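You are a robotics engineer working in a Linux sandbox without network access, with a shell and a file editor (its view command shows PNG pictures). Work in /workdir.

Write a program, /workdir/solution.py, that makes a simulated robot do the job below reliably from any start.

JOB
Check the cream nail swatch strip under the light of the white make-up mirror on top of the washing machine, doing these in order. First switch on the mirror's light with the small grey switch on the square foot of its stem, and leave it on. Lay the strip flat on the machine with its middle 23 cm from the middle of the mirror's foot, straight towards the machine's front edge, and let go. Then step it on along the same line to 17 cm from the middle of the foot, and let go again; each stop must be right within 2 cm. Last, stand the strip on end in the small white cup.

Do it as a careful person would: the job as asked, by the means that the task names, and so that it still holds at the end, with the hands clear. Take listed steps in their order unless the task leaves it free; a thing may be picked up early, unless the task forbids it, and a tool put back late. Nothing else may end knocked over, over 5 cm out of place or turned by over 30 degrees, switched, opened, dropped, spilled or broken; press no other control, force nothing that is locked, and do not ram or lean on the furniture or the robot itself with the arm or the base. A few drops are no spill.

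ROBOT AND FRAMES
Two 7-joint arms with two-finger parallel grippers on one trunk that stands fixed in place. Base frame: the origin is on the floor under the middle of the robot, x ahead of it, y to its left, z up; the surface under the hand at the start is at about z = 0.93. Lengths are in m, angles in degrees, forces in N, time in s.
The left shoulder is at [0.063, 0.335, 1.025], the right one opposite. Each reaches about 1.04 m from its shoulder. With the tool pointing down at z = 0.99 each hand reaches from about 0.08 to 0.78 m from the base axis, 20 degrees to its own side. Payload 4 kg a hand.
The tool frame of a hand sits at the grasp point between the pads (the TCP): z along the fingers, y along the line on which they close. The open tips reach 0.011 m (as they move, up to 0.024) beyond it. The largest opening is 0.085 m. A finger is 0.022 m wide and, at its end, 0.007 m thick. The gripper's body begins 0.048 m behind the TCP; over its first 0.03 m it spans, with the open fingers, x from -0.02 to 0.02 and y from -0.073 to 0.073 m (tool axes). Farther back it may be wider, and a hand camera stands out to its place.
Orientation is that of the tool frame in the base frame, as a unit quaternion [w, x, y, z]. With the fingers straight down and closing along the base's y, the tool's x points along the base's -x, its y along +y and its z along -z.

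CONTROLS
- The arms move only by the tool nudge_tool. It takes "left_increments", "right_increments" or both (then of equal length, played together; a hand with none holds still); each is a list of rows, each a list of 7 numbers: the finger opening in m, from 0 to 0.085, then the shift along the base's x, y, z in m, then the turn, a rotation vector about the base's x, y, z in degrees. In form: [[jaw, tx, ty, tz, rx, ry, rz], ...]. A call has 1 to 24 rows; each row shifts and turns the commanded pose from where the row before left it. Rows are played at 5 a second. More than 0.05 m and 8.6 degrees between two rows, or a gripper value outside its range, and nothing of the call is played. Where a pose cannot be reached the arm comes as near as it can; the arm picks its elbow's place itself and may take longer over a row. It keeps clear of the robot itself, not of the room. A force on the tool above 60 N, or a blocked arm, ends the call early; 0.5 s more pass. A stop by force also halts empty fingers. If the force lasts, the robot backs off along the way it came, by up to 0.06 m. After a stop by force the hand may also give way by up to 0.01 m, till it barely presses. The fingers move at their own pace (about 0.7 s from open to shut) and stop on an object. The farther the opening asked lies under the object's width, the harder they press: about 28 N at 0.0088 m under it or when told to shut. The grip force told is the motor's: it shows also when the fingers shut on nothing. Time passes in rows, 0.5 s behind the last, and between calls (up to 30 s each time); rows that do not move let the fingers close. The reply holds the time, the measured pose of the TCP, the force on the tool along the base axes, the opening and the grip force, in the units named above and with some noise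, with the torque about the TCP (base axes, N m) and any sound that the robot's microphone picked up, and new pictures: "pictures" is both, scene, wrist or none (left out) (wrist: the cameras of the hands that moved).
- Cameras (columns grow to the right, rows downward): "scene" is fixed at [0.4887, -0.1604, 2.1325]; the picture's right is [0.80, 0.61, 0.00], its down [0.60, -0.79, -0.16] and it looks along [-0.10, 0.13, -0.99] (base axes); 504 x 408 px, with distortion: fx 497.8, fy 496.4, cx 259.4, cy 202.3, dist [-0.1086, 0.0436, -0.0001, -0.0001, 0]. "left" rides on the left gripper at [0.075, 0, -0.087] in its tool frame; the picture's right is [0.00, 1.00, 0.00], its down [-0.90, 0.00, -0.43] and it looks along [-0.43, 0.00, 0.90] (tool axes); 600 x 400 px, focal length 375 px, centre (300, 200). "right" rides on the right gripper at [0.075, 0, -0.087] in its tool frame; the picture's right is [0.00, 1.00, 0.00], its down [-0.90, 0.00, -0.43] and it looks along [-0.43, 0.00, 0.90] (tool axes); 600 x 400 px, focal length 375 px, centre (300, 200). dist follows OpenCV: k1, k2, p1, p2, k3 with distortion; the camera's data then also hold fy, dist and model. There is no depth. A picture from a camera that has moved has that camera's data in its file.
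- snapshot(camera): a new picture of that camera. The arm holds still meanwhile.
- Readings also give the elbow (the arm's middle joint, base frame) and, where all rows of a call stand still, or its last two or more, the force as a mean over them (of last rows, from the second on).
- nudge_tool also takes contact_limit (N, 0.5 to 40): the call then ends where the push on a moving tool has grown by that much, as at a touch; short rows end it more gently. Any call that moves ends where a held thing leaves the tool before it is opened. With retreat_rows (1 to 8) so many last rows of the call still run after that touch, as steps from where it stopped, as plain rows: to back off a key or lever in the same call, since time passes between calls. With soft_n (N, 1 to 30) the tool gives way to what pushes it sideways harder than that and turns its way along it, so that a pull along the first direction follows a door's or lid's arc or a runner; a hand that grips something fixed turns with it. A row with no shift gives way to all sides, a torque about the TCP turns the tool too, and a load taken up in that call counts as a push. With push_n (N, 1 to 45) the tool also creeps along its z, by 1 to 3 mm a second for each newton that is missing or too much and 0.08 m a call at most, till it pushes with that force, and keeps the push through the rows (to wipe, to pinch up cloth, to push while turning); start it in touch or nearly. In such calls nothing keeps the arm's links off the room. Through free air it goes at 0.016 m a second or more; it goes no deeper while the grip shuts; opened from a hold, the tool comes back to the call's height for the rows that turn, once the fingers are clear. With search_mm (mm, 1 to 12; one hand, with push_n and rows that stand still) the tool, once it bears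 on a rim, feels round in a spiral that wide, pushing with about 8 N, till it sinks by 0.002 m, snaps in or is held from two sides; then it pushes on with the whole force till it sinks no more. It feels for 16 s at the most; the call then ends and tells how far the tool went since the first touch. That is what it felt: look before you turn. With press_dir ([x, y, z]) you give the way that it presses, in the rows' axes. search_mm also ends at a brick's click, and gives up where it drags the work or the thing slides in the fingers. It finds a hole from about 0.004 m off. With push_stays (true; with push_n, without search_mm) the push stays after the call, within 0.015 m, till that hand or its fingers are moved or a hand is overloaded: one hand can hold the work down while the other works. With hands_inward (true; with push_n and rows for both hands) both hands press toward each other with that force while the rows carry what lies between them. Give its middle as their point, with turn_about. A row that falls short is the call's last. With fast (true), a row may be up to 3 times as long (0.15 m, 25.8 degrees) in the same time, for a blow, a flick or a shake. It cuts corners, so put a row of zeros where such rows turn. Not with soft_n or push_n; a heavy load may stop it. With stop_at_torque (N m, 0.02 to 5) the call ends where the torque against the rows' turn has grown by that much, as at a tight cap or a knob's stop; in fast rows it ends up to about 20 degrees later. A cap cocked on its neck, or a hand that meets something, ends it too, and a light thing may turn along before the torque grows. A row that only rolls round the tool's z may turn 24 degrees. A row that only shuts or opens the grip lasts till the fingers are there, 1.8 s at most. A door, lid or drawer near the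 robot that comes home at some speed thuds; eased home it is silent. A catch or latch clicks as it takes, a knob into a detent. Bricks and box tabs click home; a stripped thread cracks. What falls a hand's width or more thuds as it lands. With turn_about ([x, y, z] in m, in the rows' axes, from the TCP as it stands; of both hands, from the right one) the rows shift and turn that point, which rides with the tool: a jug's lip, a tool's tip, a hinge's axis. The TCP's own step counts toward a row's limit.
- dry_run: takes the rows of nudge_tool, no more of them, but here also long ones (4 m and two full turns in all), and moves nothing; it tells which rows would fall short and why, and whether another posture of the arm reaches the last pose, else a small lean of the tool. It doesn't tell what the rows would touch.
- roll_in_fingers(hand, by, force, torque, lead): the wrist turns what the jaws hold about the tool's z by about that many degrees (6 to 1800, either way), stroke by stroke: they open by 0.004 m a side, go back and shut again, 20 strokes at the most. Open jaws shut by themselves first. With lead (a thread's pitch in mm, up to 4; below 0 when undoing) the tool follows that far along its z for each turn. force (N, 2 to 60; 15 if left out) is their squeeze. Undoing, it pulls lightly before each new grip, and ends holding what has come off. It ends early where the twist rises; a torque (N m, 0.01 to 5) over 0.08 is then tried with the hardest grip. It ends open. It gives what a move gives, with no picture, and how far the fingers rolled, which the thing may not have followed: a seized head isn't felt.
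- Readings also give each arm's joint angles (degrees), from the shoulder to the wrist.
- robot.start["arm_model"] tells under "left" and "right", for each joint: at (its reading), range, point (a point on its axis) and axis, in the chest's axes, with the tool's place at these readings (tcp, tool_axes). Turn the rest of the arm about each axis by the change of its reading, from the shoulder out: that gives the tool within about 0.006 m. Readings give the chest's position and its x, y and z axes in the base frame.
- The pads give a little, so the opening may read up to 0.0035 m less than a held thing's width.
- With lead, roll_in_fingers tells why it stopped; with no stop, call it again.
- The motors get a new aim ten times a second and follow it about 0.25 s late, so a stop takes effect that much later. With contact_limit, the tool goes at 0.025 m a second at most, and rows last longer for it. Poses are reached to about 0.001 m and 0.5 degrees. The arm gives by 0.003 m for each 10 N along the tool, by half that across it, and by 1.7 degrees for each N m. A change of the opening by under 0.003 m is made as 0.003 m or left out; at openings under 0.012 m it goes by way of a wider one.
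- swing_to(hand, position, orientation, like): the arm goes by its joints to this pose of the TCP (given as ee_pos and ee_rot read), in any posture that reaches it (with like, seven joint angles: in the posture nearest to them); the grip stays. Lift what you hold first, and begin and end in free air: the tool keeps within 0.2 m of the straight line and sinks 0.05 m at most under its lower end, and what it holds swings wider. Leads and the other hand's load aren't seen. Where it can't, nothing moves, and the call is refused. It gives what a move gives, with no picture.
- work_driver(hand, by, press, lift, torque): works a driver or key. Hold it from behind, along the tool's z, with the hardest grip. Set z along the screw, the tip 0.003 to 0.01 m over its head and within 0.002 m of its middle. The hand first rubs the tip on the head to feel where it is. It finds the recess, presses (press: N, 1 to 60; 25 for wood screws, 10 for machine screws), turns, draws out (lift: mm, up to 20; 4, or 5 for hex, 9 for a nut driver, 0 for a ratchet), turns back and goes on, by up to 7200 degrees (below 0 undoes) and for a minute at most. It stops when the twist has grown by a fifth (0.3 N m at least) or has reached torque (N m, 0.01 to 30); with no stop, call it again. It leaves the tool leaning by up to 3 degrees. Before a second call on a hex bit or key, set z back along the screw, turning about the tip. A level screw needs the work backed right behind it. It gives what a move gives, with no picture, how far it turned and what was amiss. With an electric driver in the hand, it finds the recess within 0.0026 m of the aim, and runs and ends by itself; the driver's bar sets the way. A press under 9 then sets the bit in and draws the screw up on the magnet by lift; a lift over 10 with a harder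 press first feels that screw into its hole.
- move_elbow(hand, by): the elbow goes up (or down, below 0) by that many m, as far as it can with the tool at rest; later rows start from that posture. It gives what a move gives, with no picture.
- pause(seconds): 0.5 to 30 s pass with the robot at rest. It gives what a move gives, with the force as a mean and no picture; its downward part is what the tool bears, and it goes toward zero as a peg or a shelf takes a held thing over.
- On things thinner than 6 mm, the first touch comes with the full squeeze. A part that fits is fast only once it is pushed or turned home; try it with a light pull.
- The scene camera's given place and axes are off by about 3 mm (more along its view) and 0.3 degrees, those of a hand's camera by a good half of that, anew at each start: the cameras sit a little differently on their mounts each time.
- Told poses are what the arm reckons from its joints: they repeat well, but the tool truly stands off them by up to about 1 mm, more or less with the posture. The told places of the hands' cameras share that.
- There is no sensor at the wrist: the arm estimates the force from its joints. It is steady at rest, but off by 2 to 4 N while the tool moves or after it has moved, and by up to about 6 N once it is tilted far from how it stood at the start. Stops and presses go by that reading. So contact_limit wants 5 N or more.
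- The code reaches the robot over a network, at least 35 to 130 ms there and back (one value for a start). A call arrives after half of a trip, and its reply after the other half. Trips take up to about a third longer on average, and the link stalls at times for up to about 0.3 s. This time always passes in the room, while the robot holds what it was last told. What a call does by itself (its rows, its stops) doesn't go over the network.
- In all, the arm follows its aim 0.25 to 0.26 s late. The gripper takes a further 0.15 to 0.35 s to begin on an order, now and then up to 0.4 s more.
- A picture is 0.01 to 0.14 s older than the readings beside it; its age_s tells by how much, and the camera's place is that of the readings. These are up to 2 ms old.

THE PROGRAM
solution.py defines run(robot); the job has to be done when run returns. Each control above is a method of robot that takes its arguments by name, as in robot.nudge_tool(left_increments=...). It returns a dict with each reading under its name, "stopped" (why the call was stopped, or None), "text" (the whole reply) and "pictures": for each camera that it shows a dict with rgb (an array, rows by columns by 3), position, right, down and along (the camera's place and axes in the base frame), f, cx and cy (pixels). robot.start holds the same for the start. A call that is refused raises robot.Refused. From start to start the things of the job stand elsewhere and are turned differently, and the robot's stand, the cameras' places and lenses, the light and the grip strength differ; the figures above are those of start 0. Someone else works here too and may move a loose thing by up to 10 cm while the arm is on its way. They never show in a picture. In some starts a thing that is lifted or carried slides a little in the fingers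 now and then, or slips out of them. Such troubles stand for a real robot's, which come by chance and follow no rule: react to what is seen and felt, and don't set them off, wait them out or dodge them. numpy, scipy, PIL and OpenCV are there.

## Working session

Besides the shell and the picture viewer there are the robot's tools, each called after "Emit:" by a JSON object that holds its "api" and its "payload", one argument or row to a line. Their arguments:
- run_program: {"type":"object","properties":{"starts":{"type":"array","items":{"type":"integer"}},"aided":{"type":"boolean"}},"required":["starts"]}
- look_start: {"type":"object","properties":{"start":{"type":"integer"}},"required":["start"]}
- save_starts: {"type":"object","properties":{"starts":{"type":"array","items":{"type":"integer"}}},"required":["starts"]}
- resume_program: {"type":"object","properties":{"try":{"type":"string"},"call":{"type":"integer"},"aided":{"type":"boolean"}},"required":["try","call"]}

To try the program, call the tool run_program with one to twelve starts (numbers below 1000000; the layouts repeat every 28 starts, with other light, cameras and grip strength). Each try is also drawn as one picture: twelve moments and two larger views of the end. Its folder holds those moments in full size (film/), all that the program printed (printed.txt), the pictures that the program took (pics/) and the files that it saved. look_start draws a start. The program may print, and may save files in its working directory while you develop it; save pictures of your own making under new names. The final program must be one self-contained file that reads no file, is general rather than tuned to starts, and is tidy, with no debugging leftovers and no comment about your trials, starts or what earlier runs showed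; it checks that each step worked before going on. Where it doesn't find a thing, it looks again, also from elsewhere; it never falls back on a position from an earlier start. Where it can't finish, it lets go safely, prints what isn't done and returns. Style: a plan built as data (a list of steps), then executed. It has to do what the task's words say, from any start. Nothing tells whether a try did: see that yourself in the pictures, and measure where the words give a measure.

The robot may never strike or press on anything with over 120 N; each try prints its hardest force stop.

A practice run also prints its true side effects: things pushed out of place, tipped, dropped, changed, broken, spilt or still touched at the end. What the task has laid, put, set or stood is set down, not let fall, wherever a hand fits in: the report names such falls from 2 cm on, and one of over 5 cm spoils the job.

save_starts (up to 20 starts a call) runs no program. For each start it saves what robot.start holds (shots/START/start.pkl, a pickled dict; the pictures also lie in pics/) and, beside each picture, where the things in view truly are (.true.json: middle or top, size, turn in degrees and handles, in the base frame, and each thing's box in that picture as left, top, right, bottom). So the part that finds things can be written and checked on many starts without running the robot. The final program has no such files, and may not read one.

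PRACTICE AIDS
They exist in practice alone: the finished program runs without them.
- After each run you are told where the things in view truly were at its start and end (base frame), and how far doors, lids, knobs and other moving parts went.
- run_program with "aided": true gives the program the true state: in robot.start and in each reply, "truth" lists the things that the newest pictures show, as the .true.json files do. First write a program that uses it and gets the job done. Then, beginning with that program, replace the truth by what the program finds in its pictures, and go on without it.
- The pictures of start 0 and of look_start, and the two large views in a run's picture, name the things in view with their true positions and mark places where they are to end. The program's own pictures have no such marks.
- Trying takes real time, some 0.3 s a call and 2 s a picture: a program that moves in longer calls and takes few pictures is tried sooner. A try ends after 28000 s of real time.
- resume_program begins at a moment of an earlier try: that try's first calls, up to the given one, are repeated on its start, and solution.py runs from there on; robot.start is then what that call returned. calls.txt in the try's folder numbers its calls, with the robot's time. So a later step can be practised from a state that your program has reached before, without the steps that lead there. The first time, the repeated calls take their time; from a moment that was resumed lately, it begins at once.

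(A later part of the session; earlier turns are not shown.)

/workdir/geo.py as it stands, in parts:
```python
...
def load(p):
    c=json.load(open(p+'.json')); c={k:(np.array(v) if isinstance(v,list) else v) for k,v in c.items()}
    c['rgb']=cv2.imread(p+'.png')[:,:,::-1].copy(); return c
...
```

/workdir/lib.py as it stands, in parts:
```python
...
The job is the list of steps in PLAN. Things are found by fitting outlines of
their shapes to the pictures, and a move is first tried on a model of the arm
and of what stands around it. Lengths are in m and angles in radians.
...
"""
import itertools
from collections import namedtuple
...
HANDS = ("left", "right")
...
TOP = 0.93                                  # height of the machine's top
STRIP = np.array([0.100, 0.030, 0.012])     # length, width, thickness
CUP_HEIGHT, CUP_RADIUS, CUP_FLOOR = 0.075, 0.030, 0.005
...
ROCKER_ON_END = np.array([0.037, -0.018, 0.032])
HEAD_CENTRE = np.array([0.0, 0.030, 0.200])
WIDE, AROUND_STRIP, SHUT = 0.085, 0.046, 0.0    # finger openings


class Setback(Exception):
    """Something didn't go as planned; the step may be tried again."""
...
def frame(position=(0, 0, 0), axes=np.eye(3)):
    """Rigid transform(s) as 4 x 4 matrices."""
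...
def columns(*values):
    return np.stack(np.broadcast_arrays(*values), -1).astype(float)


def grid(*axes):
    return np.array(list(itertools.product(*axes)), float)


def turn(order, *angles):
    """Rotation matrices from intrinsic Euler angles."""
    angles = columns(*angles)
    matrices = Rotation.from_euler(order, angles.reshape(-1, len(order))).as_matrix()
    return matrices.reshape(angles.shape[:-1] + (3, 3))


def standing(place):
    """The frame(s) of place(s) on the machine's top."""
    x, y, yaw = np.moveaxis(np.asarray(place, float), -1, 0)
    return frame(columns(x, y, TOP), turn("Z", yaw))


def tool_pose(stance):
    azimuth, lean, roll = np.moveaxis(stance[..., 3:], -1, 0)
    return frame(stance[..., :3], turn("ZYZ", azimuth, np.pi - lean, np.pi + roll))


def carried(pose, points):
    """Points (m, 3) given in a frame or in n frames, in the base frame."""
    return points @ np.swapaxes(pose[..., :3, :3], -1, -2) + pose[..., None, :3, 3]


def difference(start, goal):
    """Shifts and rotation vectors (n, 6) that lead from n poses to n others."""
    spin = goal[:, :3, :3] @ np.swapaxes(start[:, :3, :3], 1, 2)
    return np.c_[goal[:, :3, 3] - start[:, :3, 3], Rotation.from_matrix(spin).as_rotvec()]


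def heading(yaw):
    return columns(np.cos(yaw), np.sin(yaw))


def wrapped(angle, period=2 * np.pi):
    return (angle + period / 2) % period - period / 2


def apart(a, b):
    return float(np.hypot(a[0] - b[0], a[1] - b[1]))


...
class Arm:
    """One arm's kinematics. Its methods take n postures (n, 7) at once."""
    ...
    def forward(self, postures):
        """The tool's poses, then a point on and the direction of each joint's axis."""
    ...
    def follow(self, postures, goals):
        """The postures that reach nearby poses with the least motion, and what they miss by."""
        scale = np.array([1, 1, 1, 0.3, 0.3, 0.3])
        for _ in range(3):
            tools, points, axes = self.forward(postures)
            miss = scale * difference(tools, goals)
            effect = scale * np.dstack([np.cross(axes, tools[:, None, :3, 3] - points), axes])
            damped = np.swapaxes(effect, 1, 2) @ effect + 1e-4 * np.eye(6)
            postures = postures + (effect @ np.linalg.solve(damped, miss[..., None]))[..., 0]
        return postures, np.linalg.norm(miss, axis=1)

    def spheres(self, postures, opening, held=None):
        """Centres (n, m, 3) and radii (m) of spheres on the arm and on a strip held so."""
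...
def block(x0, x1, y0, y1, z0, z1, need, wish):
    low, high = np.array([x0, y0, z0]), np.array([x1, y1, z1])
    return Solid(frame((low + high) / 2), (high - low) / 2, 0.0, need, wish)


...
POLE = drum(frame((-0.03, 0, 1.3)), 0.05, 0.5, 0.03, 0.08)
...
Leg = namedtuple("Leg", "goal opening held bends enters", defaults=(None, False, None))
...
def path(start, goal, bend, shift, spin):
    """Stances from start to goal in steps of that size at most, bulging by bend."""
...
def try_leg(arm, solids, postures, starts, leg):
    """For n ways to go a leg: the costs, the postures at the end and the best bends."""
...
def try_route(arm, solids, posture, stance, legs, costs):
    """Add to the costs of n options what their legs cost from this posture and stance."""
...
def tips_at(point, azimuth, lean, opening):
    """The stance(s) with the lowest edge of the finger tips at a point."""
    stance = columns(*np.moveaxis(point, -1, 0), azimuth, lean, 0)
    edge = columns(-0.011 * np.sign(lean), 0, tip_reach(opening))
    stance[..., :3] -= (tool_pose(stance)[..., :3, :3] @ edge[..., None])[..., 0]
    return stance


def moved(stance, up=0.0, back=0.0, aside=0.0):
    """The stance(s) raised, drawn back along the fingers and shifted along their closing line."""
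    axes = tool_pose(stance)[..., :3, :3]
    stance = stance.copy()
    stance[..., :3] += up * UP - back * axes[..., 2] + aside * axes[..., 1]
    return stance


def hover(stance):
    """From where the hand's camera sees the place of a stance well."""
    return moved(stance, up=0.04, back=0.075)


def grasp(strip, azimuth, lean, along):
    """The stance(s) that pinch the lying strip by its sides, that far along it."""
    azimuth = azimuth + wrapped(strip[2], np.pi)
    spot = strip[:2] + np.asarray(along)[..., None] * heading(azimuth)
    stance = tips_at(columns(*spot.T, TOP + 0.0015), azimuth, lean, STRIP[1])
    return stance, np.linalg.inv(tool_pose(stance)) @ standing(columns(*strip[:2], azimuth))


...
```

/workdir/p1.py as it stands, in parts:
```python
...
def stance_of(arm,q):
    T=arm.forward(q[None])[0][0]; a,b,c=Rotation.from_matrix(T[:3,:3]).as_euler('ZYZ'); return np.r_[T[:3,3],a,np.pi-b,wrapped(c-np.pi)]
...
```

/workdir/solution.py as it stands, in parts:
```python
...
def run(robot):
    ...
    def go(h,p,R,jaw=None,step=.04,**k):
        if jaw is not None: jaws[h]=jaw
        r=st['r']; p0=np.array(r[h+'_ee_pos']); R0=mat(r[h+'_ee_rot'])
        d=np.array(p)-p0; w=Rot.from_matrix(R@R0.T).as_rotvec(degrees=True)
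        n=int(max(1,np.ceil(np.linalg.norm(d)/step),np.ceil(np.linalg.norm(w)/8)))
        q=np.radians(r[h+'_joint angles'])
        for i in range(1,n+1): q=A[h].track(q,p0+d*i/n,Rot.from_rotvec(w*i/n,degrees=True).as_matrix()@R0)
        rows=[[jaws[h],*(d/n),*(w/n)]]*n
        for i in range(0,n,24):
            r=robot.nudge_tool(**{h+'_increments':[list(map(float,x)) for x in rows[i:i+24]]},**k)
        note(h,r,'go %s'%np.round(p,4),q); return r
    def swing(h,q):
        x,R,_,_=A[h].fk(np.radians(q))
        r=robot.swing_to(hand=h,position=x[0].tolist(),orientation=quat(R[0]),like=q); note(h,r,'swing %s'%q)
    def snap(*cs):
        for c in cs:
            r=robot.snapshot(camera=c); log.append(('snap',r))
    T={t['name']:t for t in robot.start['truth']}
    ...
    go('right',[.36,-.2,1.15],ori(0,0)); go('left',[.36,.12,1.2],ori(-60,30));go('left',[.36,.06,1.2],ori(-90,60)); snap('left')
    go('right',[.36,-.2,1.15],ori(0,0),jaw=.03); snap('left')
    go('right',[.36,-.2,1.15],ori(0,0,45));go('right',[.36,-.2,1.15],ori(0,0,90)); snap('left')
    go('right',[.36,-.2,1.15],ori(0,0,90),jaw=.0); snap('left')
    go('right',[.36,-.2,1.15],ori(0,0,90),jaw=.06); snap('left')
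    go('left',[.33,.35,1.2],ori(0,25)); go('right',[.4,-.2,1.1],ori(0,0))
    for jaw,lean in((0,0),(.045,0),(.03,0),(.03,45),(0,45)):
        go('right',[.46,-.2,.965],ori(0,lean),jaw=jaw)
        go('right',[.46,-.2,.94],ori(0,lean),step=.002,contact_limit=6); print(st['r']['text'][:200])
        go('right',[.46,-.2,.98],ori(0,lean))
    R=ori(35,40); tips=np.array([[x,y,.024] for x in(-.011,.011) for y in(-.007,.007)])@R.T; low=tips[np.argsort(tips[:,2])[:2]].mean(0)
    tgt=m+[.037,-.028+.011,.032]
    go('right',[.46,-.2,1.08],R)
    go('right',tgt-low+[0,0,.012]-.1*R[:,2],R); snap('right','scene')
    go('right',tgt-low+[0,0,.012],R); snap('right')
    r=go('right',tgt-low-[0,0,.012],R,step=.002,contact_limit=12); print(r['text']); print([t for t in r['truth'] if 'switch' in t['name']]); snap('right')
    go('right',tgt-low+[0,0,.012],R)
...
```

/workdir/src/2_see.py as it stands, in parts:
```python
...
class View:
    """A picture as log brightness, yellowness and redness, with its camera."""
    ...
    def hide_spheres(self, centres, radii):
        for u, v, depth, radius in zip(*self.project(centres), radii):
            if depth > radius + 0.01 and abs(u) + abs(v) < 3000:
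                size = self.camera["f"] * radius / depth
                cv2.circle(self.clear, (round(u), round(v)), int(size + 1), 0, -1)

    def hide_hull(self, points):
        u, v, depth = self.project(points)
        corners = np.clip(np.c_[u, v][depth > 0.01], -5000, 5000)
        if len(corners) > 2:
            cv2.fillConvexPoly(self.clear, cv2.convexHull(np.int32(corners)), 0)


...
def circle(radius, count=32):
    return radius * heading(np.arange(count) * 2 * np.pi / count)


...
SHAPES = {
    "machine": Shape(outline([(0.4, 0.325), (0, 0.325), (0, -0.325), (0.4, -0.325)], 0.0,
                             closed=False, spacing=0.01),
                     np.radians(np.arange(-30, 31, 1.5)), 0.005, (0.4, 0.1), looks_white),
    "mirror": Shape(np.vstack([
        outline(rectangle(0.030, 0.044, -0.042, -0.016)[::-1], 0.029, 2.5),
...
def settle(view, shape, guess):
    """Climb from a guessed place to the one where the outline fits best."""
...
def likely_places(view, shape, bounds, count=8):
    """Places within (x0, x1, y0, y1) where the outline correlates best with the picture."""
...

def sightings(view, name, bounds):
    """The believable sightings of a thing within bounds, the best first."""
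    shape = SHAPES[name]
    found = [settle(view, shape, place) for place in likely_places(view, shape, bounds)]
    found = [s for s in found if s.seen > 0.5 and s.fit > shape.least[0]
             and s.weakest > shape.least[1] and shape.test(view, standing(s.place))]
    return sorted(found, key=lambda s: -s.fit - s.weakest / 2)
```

```bash
cd /workdir; python - <<'E'
s=open('src/4_plan.py').read()
i=s.index('def grasp(')
s=s[:i]+'''def pinch(place, azimuth, lean, along):
    """The stances that pinch a strip lying at a place, that far from its middle,
    and the strip's frame in the tool's."""
    azimuth = azimuth + wrapped(place[2], np.pi)
    spot = place[:2] + along[:, None] * heading(azimuth)
    stance = tips_at(columns(*spot.T, TOP + 0.0015), azimuth, lean, STRIP[1])
    return stance, np.linalg.inv(tool_pose(stance)) @ standing(columns(*place[:2], azimuth))


def upright_in(cup, held, azimuth, roll):
    """The stances at which a held strip stands on the cup's floor."""
    lean = np.pi / 2 - np.arctan2(held[..., 2, 0], held[..., 0, 0])
    stance = columns(cup[0], cup[1], TOP + CUP_FLOOR, azimuth, lean, roll)
    lower_end = carried(tool_pose(stance) @ held, STRIP[None] * [0.5, 0, 0.5])[:, 0]
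    stance[:, :3] += stance[:, :3] - lower_end
    return stance


# A route turns the known places and n options into legs. Its first leg ends where
# the hand's camera sees the thing to be worked on.

def press_route(places, options):
    azimuth, lean = options.T
    spot = carried(standing(places["mirror"]), ROCKER_ON_END[None])[0]
    touch = tips_at(spot, azimuth, lean, SHUT)
    return [Leg(hover(touch), WIDE, bends=True), Leg(moved(touch, 0.008), SHUT), Leg(touch, SHUT)]


def pick_route(places, options):
    take, held = pinch(places["strip"], *options.T[:3])
    return [Leg(hover(take), WIDE, bends=True), Leg(moved(take, LIFT), AROUND_STRIP),
            Leg(take, AROUND_STRIP), Leg(moved(take, LIFT), STRIP[1], held)]


def lay_route(places, options):
    _, lean, along, azimuth = options.T
    put, held = pinch(places["stop"], azimuth, lean, along)
    return pick_route(places, options) + [
        Leg(moved(put, LIFT), STRIP[1], held, bends=True), Leg(put, AROUND_STRIP),
        Leg(moved(put, LIFT), AROUND_STRIP), Leg(hover(put), WIDE)]


def insert_route(places, options, held):
    azimuth, roll, aside = options.T[-3:]
    held = np.broadcast_to(held, (len(options), 4, 4))
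    put = upright_in(places["cup"], held, azimuth, roll)
    over = moved(put, CUP_HEIGHT + 0.008)
    return [Leg(moved(over, 0.015, 0.0, aside), STRIP[1], held, bends=True),
            Leg(over, STRIP[1], enters="cup"), Leg(put, AROUND_STRIP, enters="cup"),
            Leg(hover(put), WIDE, enters="cup")]


def cup_route(places, options):
    pick = pick_route(places, options)
    return pick + insert_route(places, options, pick[-1].held)


def options_of(*choices):
    """All combinations of (value, cost) choices, as rows of values and their summed costs."""
    values = grid(*[[value for value, _ in choice] for choice in choices])
    return values, grid(*[[cost for _, cost in choice] for choice in choices]).sum(1)


def angles(degrees, best=0.0, cost=0.0):
    """Choices of an angle that cost so much for each degree off the best one."""
    return [(np.radians(value), cost * abs(value - best)) for value in degrees]


HALF_TURNS = angles((0, -180, 180), 0, 0.001)
INSERT_CHOICES = (angles(range(-120, 121, 20)), angles((-180, 180)), [(-0.05, 0), (0.05, 0)])
PRESS_OPTIONS = options_of(angles(range(-150, 151, 15), 45, 0.002),
                           angles((20, 30, 40, 50, 60), 35, 0.005))
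LAY_OPTIONS = options_of(HALF_TURNS, angles((-15, 0, 15, 30), 15, 0.003),
                         [(0, 0), (-0.02, 0.2), (0.02, 0.2)], HALF_TURNS)
CUP_OPTIONS = options_of(HALF_TURNS, angles((30, 40, 48), 48, 0.04), [(-0.039, 0)], *INSERT_CHOICES)
INSERT_OPTIONS = options_of(*INSERT_CHOICES)


'''
open('src/4_plan.py','w').write(s)
s=open('src/1_base.py').read()
s=s.replace('''# finger openings
''','''# finger openings
LIFT = 0.03                                 # how high the strip is carried
''')
s=s.replace('''def carried(''','''def stance_of(pose):
    fingers = pose[:3, 2]
    azimuth, lean = np.arctan2(fingers[1], fingers[0]), np.arccos(np.clip(-fingers[2], -1, 1))
    rest = turn("ZY", azimuth, np.pi - lean).T @ pose[:3, :3]
    return np.r_[pose[:3, 3], azimuth, lean, np.arctan2(-rest[1, 0], -rest[0, 0])]


def carried(''')
open('src/1_base.py','w').write(s)
s=open('src/2_see.py').read()
i=s.index('def sightings(')
s=s[:i]+'''def believable(view, shape, sighting):
    return (sighting.seen > 0.5 and sighting.fit > shape.least[0]
            and sighting.weakest > shape.least[1] and shape.test(view, standing(sighting.place)))


def sightings(view, shape, bounds):
    """The believable sightings of a shape within bounds, the best first."""
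    found = [settle(view, shape, place) for place in likely_places(view, shape, bounds)]
    return sorted((s for s in found if believable(view, shape, s)),
                  key=lambda s: -s.fit - s.weakest / 2)


def head_rim(radius, y):
    """A circle round the mirror head's middle, in the mirror's frame."""
    x, z = circle(radius, 48).T
    return HEAD_CENTRE + columns(x, y, z)


'''
open('src/2_see.py','w').write(s)
E
cat > src/5_job.py <<'E'
# --------------------------------------------------------------- the robot

# Joint angles at which either arm is out of the other's way and of the scene camera's.
PARKED = np.radians([15, -17, 28, 101, 3, 80, 23])
PARKED_ROOM = {"left": block(-0.1, 0.42, 0.34, 0.6, 1.1, 1.6, 0.02, 0.08),
               "right": block(-0.1, 0.42, -0.6, -0.34, 1.1, 1.6, 0.02, 0.08)}
# Stances from which a hand's camera can search the machine's top.
LOOKOUTS = [(hand, np.r_[0.36, side * y, 1.22, np.radians([side * azimuth, lean, 0])])
            for hand, side in (("right", -1), ("left", 1))
            for y, azimuth, lean in ((0.2, 0, 20), (0.24, 0, 45), (0.2, -15, 60))]


class Body:
    """The robot's controls, and what is known of its state."""

    def __init__(self, robot):
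        self.robot = robot
        self.readings = dict(robot.start)
        self.arms = {hand: Arm(robot.start, hand) for hand in HANDS}
        self.stances = {hand: stance_of(self.pose(hand)) for hand in HANDS}
        self.openings = dict.fromkeys(HANDS, WIDE)

    def call(self, control, **arguments):
        try:
            reply = getattr(self.robot, control)(**arguments)
        except self.robot.Refused as refusal:
            raise Setback(f"{control} was refused: {refusal}") from refusal
        self.readings.update(reply)
        return reply

    def posture(self, hand):
        return np.radians(self.readings[f"{hand}_joint angles"])

    def pose(self, hand):
        w, x, y, z = self.readings[f"{hand}_ee_rot"]
        return frame(self.readings[f"{hand}_ee_pos"], Rotation.from_quat([x, y, z, w]).as_matrix())

    def width(self, hand):
        return self.readings[f"{hand}_gripper_width"]

    def holds(self, hand):
        return self.openings[hand] == SHUT and self.width(hand) > 0.007

    def grip(self, hand, opening):
        if opening != self.openings[hand]:
            self.openings[hand] = opening
            self.call("nudge_tool", **{f"{hand}_increments": [[opening] + [0.0] * 6] * 2})

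    def move(self, hand, goal, bend=(0, 0, 0), step=0.035, touch=None):
        """Move towards a stance, with touch only until that force; returns why it stopped."""
        stances = path(self.stances[hand], goal, np.array(bend), step, 0.12)
        poses = tool_pose(stances)
        steps = difference(poses[:-1], poses[1:])
        steps += difference(self.pose(hand)[None], poses[:1]) / len(steps)
        rows = columns(self.openings[hand], *steps.T[:3], *np.degrees(steps.T[3:]))
        guard = {"contact_limit": touch} if touch else {}
        for part in np.array_split(rows, (len(rows) + 23) // 24):
            stopped = self.call("nudge_tool", **{f"{hand}_increments": part.tolist()}, **guard)["stopped"]
            if stopped:
                break
        misses = np.linalg.norm(difference(self.pose(hand)[None], poses) * POSE_SCALE, axis=1)
        if not stopped and misses[-1] < 0.004:
            self.stances[hand] = goal
            return None
        self.stances[hand] = np.r_[self.pose(hand)[:3, 3], stances[np.argmin(misses), 3:]]
        return stopped or "the arm fell short"

    def go(self, hand, goal, **manner):
        """Move to a stance through what should be free air."""
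        stopped = self.move(hand, goal, **manner)
        if stopped:
            raise Setback(stopped)

    def swing(self, hand, posture):
        pose = self.arms[hand].forward(posture[None])[0][0]
        x, y, z, w = Rotation.from_matrix(pose[:3, :3]).as_quat().tolist()
        stopped = self.call("swing_to", hand=hand, position=pose[:3, 3].tolist(),
                            orientation=[w, x, y, z], like=np.degrees(posture).tolist())["stopped"]
        self.stances[hand] = stance_of(self.pose(hand))
        if stopped:
            raise Setback(stopped)

    def view(self, camera, offset=0.0):
        """A new picture in which the robot's own arms are masked."""
        view = View(self.call("snapshot", camera=camera)["pictures"][camera], offset)
        for hand, arm in self.arms.items():
            centres, radii = arm.spheres(self.posture(hand)[None], min(self.width(hand), WIDE))
            view.hide_spheres(centres[0], radii + 0.002)
        return view


# ----------------------------------------------------------------- the job

class Worker(Body):
    """Keeps track of the things on the machine and works on them."""

    def __init__(self, robot):
        super().__init__(robot)
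        self.places = {}
        self.lost = set(SHAPES)             # things whose places can't be trusted
        self.scene_offset = np.zeros(3)     # correction of the scene camera's told place
        self.parked = set()
        self.held = None                    # the strip's frame in the tool's
        self.taken_at = None                # the stance at which the strip was picked up

    # Looking

    def find(self, view, name, around=None):
        """The place of a thing in a view, anywhere or around a place; None if it isn't there."""
        if name == "machine":
            bounds = (0.15, 0.6, -0.28, 0.28)
        elif around is None:
            bounds = np.repeat(self.places["machine"][:2], 2) + (0, 0.65, -0.44, 0.34)
        else:
            bounds = np.repeat(around[:2], 2) + (-0.13, 0.13, -0.13, 0.13)
        others = [self.places[other] for other in ("pot", "cup")
                  if other != name and other not in self.lost]
        return next((s.place for s in sightings(view, SHAPES[name], bounds)
                     if all(apart(s.place, other) > 0.03 for other in others)), None)

    def mask(self, view, name):
        """Hide a thing that stands in the way of seeing others."""
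        if name not in self.lost and name in HULLS:
            for points in HULLS[name]:
                view.hide_hull(carried(standing(self.places[name]), points))

    def look(self, camera):
        """Check the known places in a new picture and find what is no longer there."""
        view = self.view(camera, self.scene_offset if camera == "scene" else 0.0)
        for name, shape in SHAPES.items():
            if name not in self.lost and name != "machine":
                again = settle(view, shape, self.places[name])
                stays = believable(view, shape, again) and apart(again.place, self.places[name]) < 0.009
                if camera == "scene" and again.seen > 0.8 and not stays:
                    self.lost.add(name)
            if name in self.lost and (name != "strip" or self.held is None):
                place = self.find(view, name)
                if place is not None:
                    self.places[name] = place
                    self.lost.remove(name)
            if "machine" in self.lost:
                break
            self.mask(view, name)

    def locate(self, *names):
        """Bring the places up to date, looking from elsewhere until these things are found."""
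        wanted = {"machine", *names}
        self.look("scene")
        if wanted & self.lost and len(self.parked) < 2:
            self.park(*HANDS)
            self.look("scene")
        for hand, stance in LOOKOUTS:
            if wanted & self.lost:
                self.travel(hand, Leg(stance[None], WIDE, bends=True))
                self.look(hand)
        if wanted & self.lost:
            raise Setback("not found: " + ", ".join(sorted(wanted & self.lost)))

    def inspect(self, hand, name):
        """Measure a thing's place with the camera of a hand that is over it."""
        view = self.view(hand)
        if name != "mirror":
            self.mask(view, "mirror")
        place = self.find(view, name, self.places[name])
        if place is None:
            self.lost.add(name)
            raise Setback(f"the {name} isn't where it was expected")
        self.places[name] = place
        self.lost.discard(name)
        return view

    # Getting about

    def solids(self, hand):
        """What the arm has to keep clear of, with the other arm parked."""
        solids = [(name, solid._replace(pose=standing(self.places[name]) @ solid.pose))
                  for name in SOLIDS if name in self.places for solid in SOLIDS[name]]
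        return solids + [("robot", POLE)] + [("robot", PARKED_ROOM[h]) for h in HANDS if h != hand]

    def costs(self, hand, legs, costs):
        return try_route(self.arms[hand], self.solids(hand), self.posture(hand),
                         self.stances[hand], legs, costs)

    def travel(self, hand, leg):
        """Go a leg by the best way round what stands in between."""
        self.park(*(other for other in HANDS if other != hand))
        cost, _, bend = try_leg(self.arms[hand], self.solids(hand), self.posture(hand)[None],
                                self.stances[hand][None], leg)
        if not np.isfinite(cost[0]):
            raise Setback("there is no free way")
        self.parked.discard(hand)
        self.go(hand, leg.goal[0], bend=bend[0])

    def park(self, *hands):
        for hand in hands:
            if hand in self.parked:
                continue
            if self.places:
                home = stance_of(self.arms[hand].forward(PARKED[None])[0][0])
                with contextlib.suppress(Setback):
                    self.travel(hand, Leg(home[None], self.width(hand), bends=True))
            self.swing(hand, PARKED)
            self.parked.add(hand)

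    def choose(self, route, options, hands=HANDS):
        """The cheapest hand and option (as one row) for a route, after their cost."""
        values, costs = options
        legs = route(self.places, values)
        costs = np.array([self.costs(hand, legs, costs) for hand in hands])
        hand, option = np.unravel_index(np.argmin(costs), costs.shape)
        return costs[hand, option], hands[hand], values[option, None]

    def approach(self, name, route, options, hands=HANDS):
        """Bring a hand over a thing and measure its place; returns the hand and the legs to come."""
        for _ in range(5):
            cost, hand, option = self.choose(route, options, hands)
            if not np.isfinite(cost):
                raise Setback(f"there is no way to the {name}")
            self.travel(hand, route(self.places, option)[0])
            if self.held is None:
                self.grip(hand, WIDE)
            self.inspect(hand, name)
            first, *legs = route(self.places, option)
            settled = np.abs((first.goal[0] - self.stances[hand]) * POSE_SCALE).max() < 0.025
            if settled and np.isfinite(self.costs(hand, legs, np.zeros(1))[0]):
                return hand, legs
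        raise Setback(f"the {name} doesn't stay in one place")

    # Handling the strip

    def pick(self, hand, above, take, lift):
        self.grip(hand, above.opening)
        self.go(hand, above.goal[0], touch=10)
        if self.move(hand, take.goal[0], step=0.003, touch=8) and self.stances[hand][2] > take.goal[0, 2] + 0.003:
            raise Setback("a finger met something beside the strip")
        self.grip(hand, SHUT)
        self.lost.add("strip")
        if abs(self.width(hand) - STRIP[1]) > 0.005:
            raise Setback("the fingers didn't close on the strip's sides")
        self.held, self.taken_at = lift.held[0], take.goal[0]
        self.go(hand, lift.goal[0], step=0.01)

    def set_down(self, hand, stance):
        """Lower the strip until it rests, and let go."""
        self.move(hand, stance, step=0.003, touch=6)
        if not self.holds(hand):
            raise Setback("the strip slipped out of the fingers")
        self.grip(hand, AROUND_STRIP)
        self.held = None

    def withdraw(self):
        """Put back what is held, let go and park the arms."""
        for hand in HANDS:
            if self.holds(hand) and self.held is not None:
                with contextlib.suppress(Setback):
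                    self.travel(hand, Leg(moved(self.taken_at, LIFT)[None], STRIP[1], self.held[None], True))
                self.move(hand, moved(self.stances[hand], TOP - self.stances[hand][2]), step=0.004, touch=6)
            if self.holds(hand):
                self.grip(hand, min(WIDE, self.width(hand) + 0.016))
            if self.stances[hand][2] < TOP + 0.1:
                self.move(hand, moved(self.stances[hand], LIFT), step=0.01)
                self.move(hand, hover(self.stances[hand]))
        self.held = None
        self.park(*HANDS)

    # The steps

    def switch_on(self):
        self.locate("mirror")
        for force in (12, 25, 40):
            hand, (above, touch) = self.approach("mirror", press_route, PRESS_OPTIONS)
            watch = self.stances[hand]
            self.grip(hand, SHUT)
            self.go(hand, above.goal[0], touch=10)
            self.move(hand, moved(touch.goal[0], -0.008 - 0.0003 * force), step=0.002, touch=force)
            clicked = "click" in str(self.readings.get("heard"))
            self.go(hand, above.goal[0], step=0.01)
            self.go(hand, watch)
            self.grip(hand, WIDE)
            view = self.inspect(hand, "mirror")
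            if clicked:
                return
        raise Setback("the light doesn't come on")

    def stop(self, distance):
        """The place that far from the middle of the foot, towards the front edge."""
        yaw = self.places["machine"][2]
        return np.r_[self.places["mirror"][:2] - distance * heading(yaw), yaw]

    def lay(self, distance):
        self.locate("mirror", "strip")
        self.places["stop"] = self.stop(distance)
        hand, legs = self.approach("strip", lay_route, LAY_OPTIONS)
        carry, put, above, watch = legs[3:]
        self.pick(hand, *legs[:3])
        self.travel(hand, carry)
        self.set_down(hand, put.goal[0])
        self.go(hand, above.goal[0], step=0.01)
        self.go(hand, watch.goal[0])
        self.grip(hand, WIDE)
        self.places["strip"] = self.places["stop"]
        self.inspect(hand, "strip")
        self.locate("mirror")
        miss = apart(self.places["strip"], self.stop(distance))
        if miss > 0.01:
            raise Setback(f"the strip lies {100 * miss:.1f} cm off its stop")

    def stand_in_cup(self):
        self.locate("strip", "cup")
        hand, legs = self.approach("strip", cup_route, CUP_OPTIONS)
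        self.pick(hand, *legs[:3])
        self.view(hand)
        self.look("scene")
        _, (over, put, watch) = self.approach(
            "cup", lambda places, options: insert_route(places, options, self.held), INSERT_OPTIONS, [hand])
        self.go(hand, over.goal[0], step=0.015)
        self.view(hand)
        self.set_down(hand, put.goal[0])
        self.view(hand)
        self.go(hand, watch.goal[0], step=0.015)
        self.grip(hand, WIDE)
        self.view(hand)
        self.park(hand)
        self.view("scene")


Step = namedtuple("Step", "words action arguments")

PLAN = [
    Step("switch on the mirror's light", Worker.switch_on, ()),
    Step("lay the strip 23 cm from the mirror's foot", Worker.lay, (0.23,)),
    Step("step the strip on to 17 cm from the mirror's foot", Worker.lay, (0.17,)),
    Step("stand the strip on end in the cup", Worker.stand_in_cup, ()),
]
ATTEMPTS = 6


def carry_out(worker, step):
    """Try a step until it has worked, starting afresh after each setback."""
    for _ in range(ATTEMPTS):
        try:
            step.action(worker, *step.arguments)
            return True
        except Setback as setback:
            print(f"Setback while trying to {step.words}: {setback}")
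            with contextlib.suppress(Setback):
                worker.withdraw()
    return False


def run(robot):
    worker = Worker(robot)
    with contextlib.suppress(Setback):
        worker.park(*HANDS)
    for index, step in enumerate(PLAN):
        if not carry_out(worker, step):
            print("Not done: " + "; ".join(left.words for left in PLAN[index:]))
            return
        print(f"Done: {step.words}")
E
python - <<'E'
s=open('/workdir/src/1_base.py').read()
s=s.replace('import itertools','import contextlib\nimport itertools')
s=s.replace('''# how high the strip is carried
''','''# how high the strip is carried
POSE_SCALE = np.array([1, 1, 1, 0.3, 0.3, 0.3])     # weighs shifts against turns
''')
open('/workdir/src/1_base.py','w').write(s)
s=open('/workdir/src/3_arm.py').read()
s=s.replace('''        scale = np.array([1, 1, 1, 0.3, 0.3, 0.3])
''','').replace('scale *','POSE_SCALE *')
open('/workdir/src/3_arm.py','w').write(s)
s=open('/workdir/src/2_see.py').read()
s+='''# Corners of what hides other things from a camera: the wall cabinet, the head and the foot.
HULLS = {"machine": [grid((0.37, 0.7), np.linspace(-1, 1, 21), (0.52, 0.67))],
         "mirror": [np.vstack([head_rim(0.097, -0.012), head_rim(0.097, 0.012)]),
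                    grid((-0.062, 0.062), (-0.05, 0.058), (0.0, 0.026))]}


'''
open('/workdir/src/2_see.py','w').write(s)
E
cat > dev.py <<'E'


# ---- development only
import pickle, time, traceback
_run = run
np.set_printoptions(precision=4, suppress=True, linewidth=200)
LOG = []
W = {}
def _truth(reply):
    T = {t['name']: t for t in reply.get('truth', [])}
    out = {}
    if 'mirror light switch' in T: out['mirror'] = np.array(T['mirror light switch']['pivot'][:2]) - [.037, -.028]
    for k, n in (('strip', 'nail swatch'), ('cup', 'rinsing cup'), ('pot', 'gel polish pot')):
        if n in T: out[k] = np.array(T[n]['centre'])
    return T, out
_call = Body.call
def call(self, control, **a):
    W['w'] = self; W['n'] = W.get('n', 0) + 1
    r = _call(self, control, **a)
    if control == 'snapshot':
        T, out = _truth(r); W['T'] = out
        p = dict(r['pictures'][a['camera']]); p['rgb'] = cv2.imencode('.png', p['rgb'])[1]
        LOG.append(dict(n=W['n'], camera=a['camera'], picture=p, T=T, truth=out, readings={k: v for k, v in self.readings.items() if k not in ('pictures', 'truth')},
                        places=dict(self.places), held=self.held, stack=[f.name for f in traceback.extract_stack()[-8:-1]]))
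        s = T.get('nail swatch')
        print(f"  {W['n']} snap {a['camera']}", {k: v.round(3).tolist() for k, v in out.items()}, s and (s['yaw'], s['tilt']))
    else:
        h = a.get('hand') or ('left' if 'left_increments' in a else 'right')
        print(f"  {W['n']} t{r['t']} {control[:5]} {h[0]} {r[h + '_ee_pos']} q{np.round(r[h + '_joint angles']).astype(int).tolist()} w{r[h + '_gripper_width']} F{r[h + '_wrist_force']}", r.get('heard') or '', (r['stopped'] or '')[:110])
    return r
Body.call = call
def _wrap(name, show):
    f = getattr(Worker, name)
    def g(self, *a, **k):
        t = time.process_time(); r = f(self, *a, **k); print(f'  -> {name} {time.process_time() - t:.1f}s', show(self, r, *a)); return r
    setattr(Worker, name, g)
def _err(w, n): return f"{n} {w.places[n][:2].round(3)} {np.degrees(w.places[n][2]):.1f}" + (f" e{((w.places[n][:2] - W['T'][n][:2]) * 1000).round(1)}" if n in W['T'] else '')
_wrap('choose', lambda w, r, *a: r)
_wrap('inspect', lambda w, r, h, n, *a: _err(w, n))
_wrap('look', lambda w, r, *a: (' | '.join(_err(w, n) for n in w.places if n != 'stop'), w.lost))
def run(robot):
    try: _run(robot)
    except Exception: traceback.print_exc()
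    pickle.dump(LOG, open('log.pkl', 'wb'))
E
cat > mk.sh <<'E'
#!/bin/sh
cd /workdir; cat src/*.py > lib.py
if [ "$1" = final ]; then cp lib.py solution.py; else cat lib.py dev.py > solution.py; fi
python -c "import solution"; wc -l lib.py
E
chmod +x mk.sh; ./mk.sh; python - <<'E'
from lib import *
import pickle
st=pickle.load(open('shots/0/start.pkl','rb'))
for h in HANDS:
    T,P,_=Arm(st,h).forward(PARKED[None]); s=stance_of(T[0]); print(s[:3],np.degrees(s[3:]),P[0,3],np.abs(tool_pose(s)-T[0]).max())
E
```

```text
987 lib.py
[0.33216991 0.41928813 1.15223415] [-6.61839813 14.8988752   3.60360656] [-0.05442337  0.36697475  1.42816041] 6.661338147750939e-16
[ 0.33204605 -0.41920906  1.15219252] [ 6.61772507 14.89095538 -3.60557461] [-0.05437679 -0.36702277  1.42815717] 4.440892098500626e-16
```

Emit:
{"api": "run_program", "payload": {
  "starts": [0],
  "aided": true
}}

```text
start 0: the program ran to its end; ended at 195 s after 93 calls; force stops 0; side effects: none; picture: runs/005_start0/film.png
truly, at the start (base frame, m): mirror light switch middle [0.7, -0.114, 0.958], turned to -0.0 degrees (shut 0.0, open 24.0); nail swatch middle [0.368, -0.072, 0.937], turned 90.0 degrees; washer top top [0.625, -0.025, 0.93], turned -90.0 degrees; rinsing cup middle [0.507, 0.134, 0.968], turned 37.0 degrees; make-up mirror head middle [0.663, -0.055, 1.13], turned to 0.0 degrees (shut 0.0, open 60.0); washer soap drawer middle [0.377, 0.191, 0.85], slid to 0.0 (shut 0.0, open 0.2); washer power button middle [0.294, -0.205, 0.84], slid to -0.0 (shut 0.0, open 0.002); gel polish pot middle [0.57, -0.283, 0.939], turned 0.0 degrees; washer program dial middle [0.286, -0.02, 0.856], turned to -0.0 degrees (shut 0.0, open 315.0); make-up mirror lid middle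 [0.633, -0.117, 0.956], turned to -0.0 degrees (shut 0.0, open 92.0); washer start button middle [0.294, -0.31, 0.84], slid to -0.0 (shut 0.0, open 0.002); make-up mirror middle [0.663, -0.081, 1.03], turned 0.0 degrees
truly, at the end (base frame, m): mirror light switch middle [0.699, -0.113, 0.958], turned to 24.0 degrees (shut 0.0, open 24.0); nail swatch middle [0.489, -0.074, 0.937], turned 90.0 degrees; rinsing cup middle [0.507, 0.134, 0.968], turned 37.0 degrees; make-up mirror lid middle [0.632, -0.117, 0.956], turned to -0.0 degrees (shut 0.0, open 92.0); make-up mirror head middle [0.663, -0.056, 1.13], turned to 0.0 degrees (shut 0.0, open 60.0); make-up mirror middle [0.663, -0.082, 1.03], turned -1.0 degrees; gel polish pot middle [0.57, -0.283, 0.939], turned 0.0 degrees; washer soap drawer middle [0.377, 0.191, 0.85], slid to 0.0 (shut 0.0, open 0.2); water heater dial middle [0.435, 0.748, 0.96], turned to 90.0 degrees (shut 0.0, open 180.0)
truly, parts that move: mirror light switch turns from 0 (shut) to 24 (open) degrees: -0 at the start, -0 to 24 on the way, 24 at the end; make-up mirror head turns from 0 (shut) to 60 (open) degrees: 0 at the start, 0 to 0 on the way, 0 at the end; washer soap drawer slides from 0 (shut) to 200 (open) mm: 0 at the start, 0 to 0 on the way, 0 at the end; washer power button slides from 0 (shut) to 2 (open) mm: -0 at the start, -0 to -0 on the way, -0 at the end; washer program dial turns from 0 (shut) to 315 (open) degrees: -0 at the start, -0 to -0 on the way, -0 at the end; make-up mirror lid turns from 0 (shut) to 92 (open) degrees: -0 at the start, -0 to -0 on the way, -0 at the end; washer start button slides from 0 (shut) to 2 (open) mm: -0 at the start, -0 to -0 on the way, -0 at the end; water heater dial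 turns from 0 (shut) to 180 (open) degrees: 90 at the start, 90 to 90 on the way, 90 at the end
134, 0.968], 'pot': [0.57, -0.283, 0.939]} (90.0, 0)
  -> inspect 0.1s strip [ 0.49  -0.075] 0.2 e[ 0.6 -1.2]
  92 snap scene {'mirror': [0.662, -0.086], 'strip': [0.489, -0.074, 0.937], 'cup': [0.507, 0.134, 0.968], 'pot': [0.57, -0.283, 0.939]} (90.0, 0)
  -> look 0.0s ('machine [ 0.296 -0.016] -0.3 | mirror [ 0.66  -0.076] 0.6 e[-1.9 10.1] | strip [ 0.49  -0.075] 0.2 e[ 0.6 -1.2] | cup [0.504 0.141] 0.0 e[-2.8  7. ] | pot [ 0.568 -0.276] 0.0 e[-1.7  7.1]', set())
Done: step the strip on to 17 cm from the mirror's foot
  93 snap scene {'mirror': [0.662, -0.086], 'strip': [0.489, -0.074, 0.937], 'cup': [0.507, 0.134, 0.968], 'pot': [0.57, -0.283, 0.939]} (90.0, 0)
  -> look 0.0s ('machine [ 0.296 -0.016] -0.3 | mirror [ 0.66  -0.076] 0.6 e[-1.9 10.1] | strip [ 0.49  -0.075] 0.2 e[ 0.6 -1.2] | cup [0.504 0.141] 0.0 e[-2.8  7. ] | pot [ 0.568 -0.276] 0.0 e[-1.7  7.1]', set())
Traceback (most recent call last):
  File "solution.py", line 1029, in run
    try: _run(robot)
         ~~~~^^^^^^^
  File "solution.py", line 984, in run
    if not carry_out(worker, step):
           ~~~~~~~~~^^^^^^^^^^^^^^
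  File "solution.py", line 970, in carry_out
    step.action(worker, *step.arguments)
    ~~~~~~~~~~~^^^^^^^^^^^^^^^^^^^^^^^^^
  File "solution.py", line 938, in stand_in_cup
    hand, legs = self.approach("strip", cup_route, CUP_OPTIONS)
                 ~~~~~~~~~~~~~^^^^^^^^^^^^^^^^^^^^^^^^^^^^^^^^^
  File "solution.py", line 844, in approach
    cost, hand, option = self.choose(route, options, hands)
                         ~~~~~~~~~~~^^^^^^^^^^^^^^^^^^^^^^^
  File "solution.py", line 1022, in g
    t = time.process_time(); r = f(self, *a, **k); print(f'  -> {name} {time.process_time() - t:.1f}s', show(self, r, *a)); return r
                                 ~^^^^^^^^^^^^^^^
  File "solution.py", line 836, in choose
    legs = route(self.places, values)
  File "solution.py", line 605, in cup_route
    return pick + insert_route(places, options, pick[-1].held)
                  ~~~~~~~~~~~~^^^^^^^^^^^^^^^^^^^^^^^^^^^^^^^^
  File "solution.py", line 598, in insert_route
    return [Leg(moved(over, 0.015, 0.0, aside), STRIP[1], held, bends=True),
                ~~~~~^^^^^^^^^^^^^^^^^^^^^^^^^
  File "solution.py", line 542, in moved
    stance[..., :3] += up * UP - back * axes[..., 2] + aside * axes[..., 1]
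                                                       ~~~~~~^~~~~~~~~~~~~~
ValueError: operands could not be broadcast together with shapes (468,) (468,3)
```

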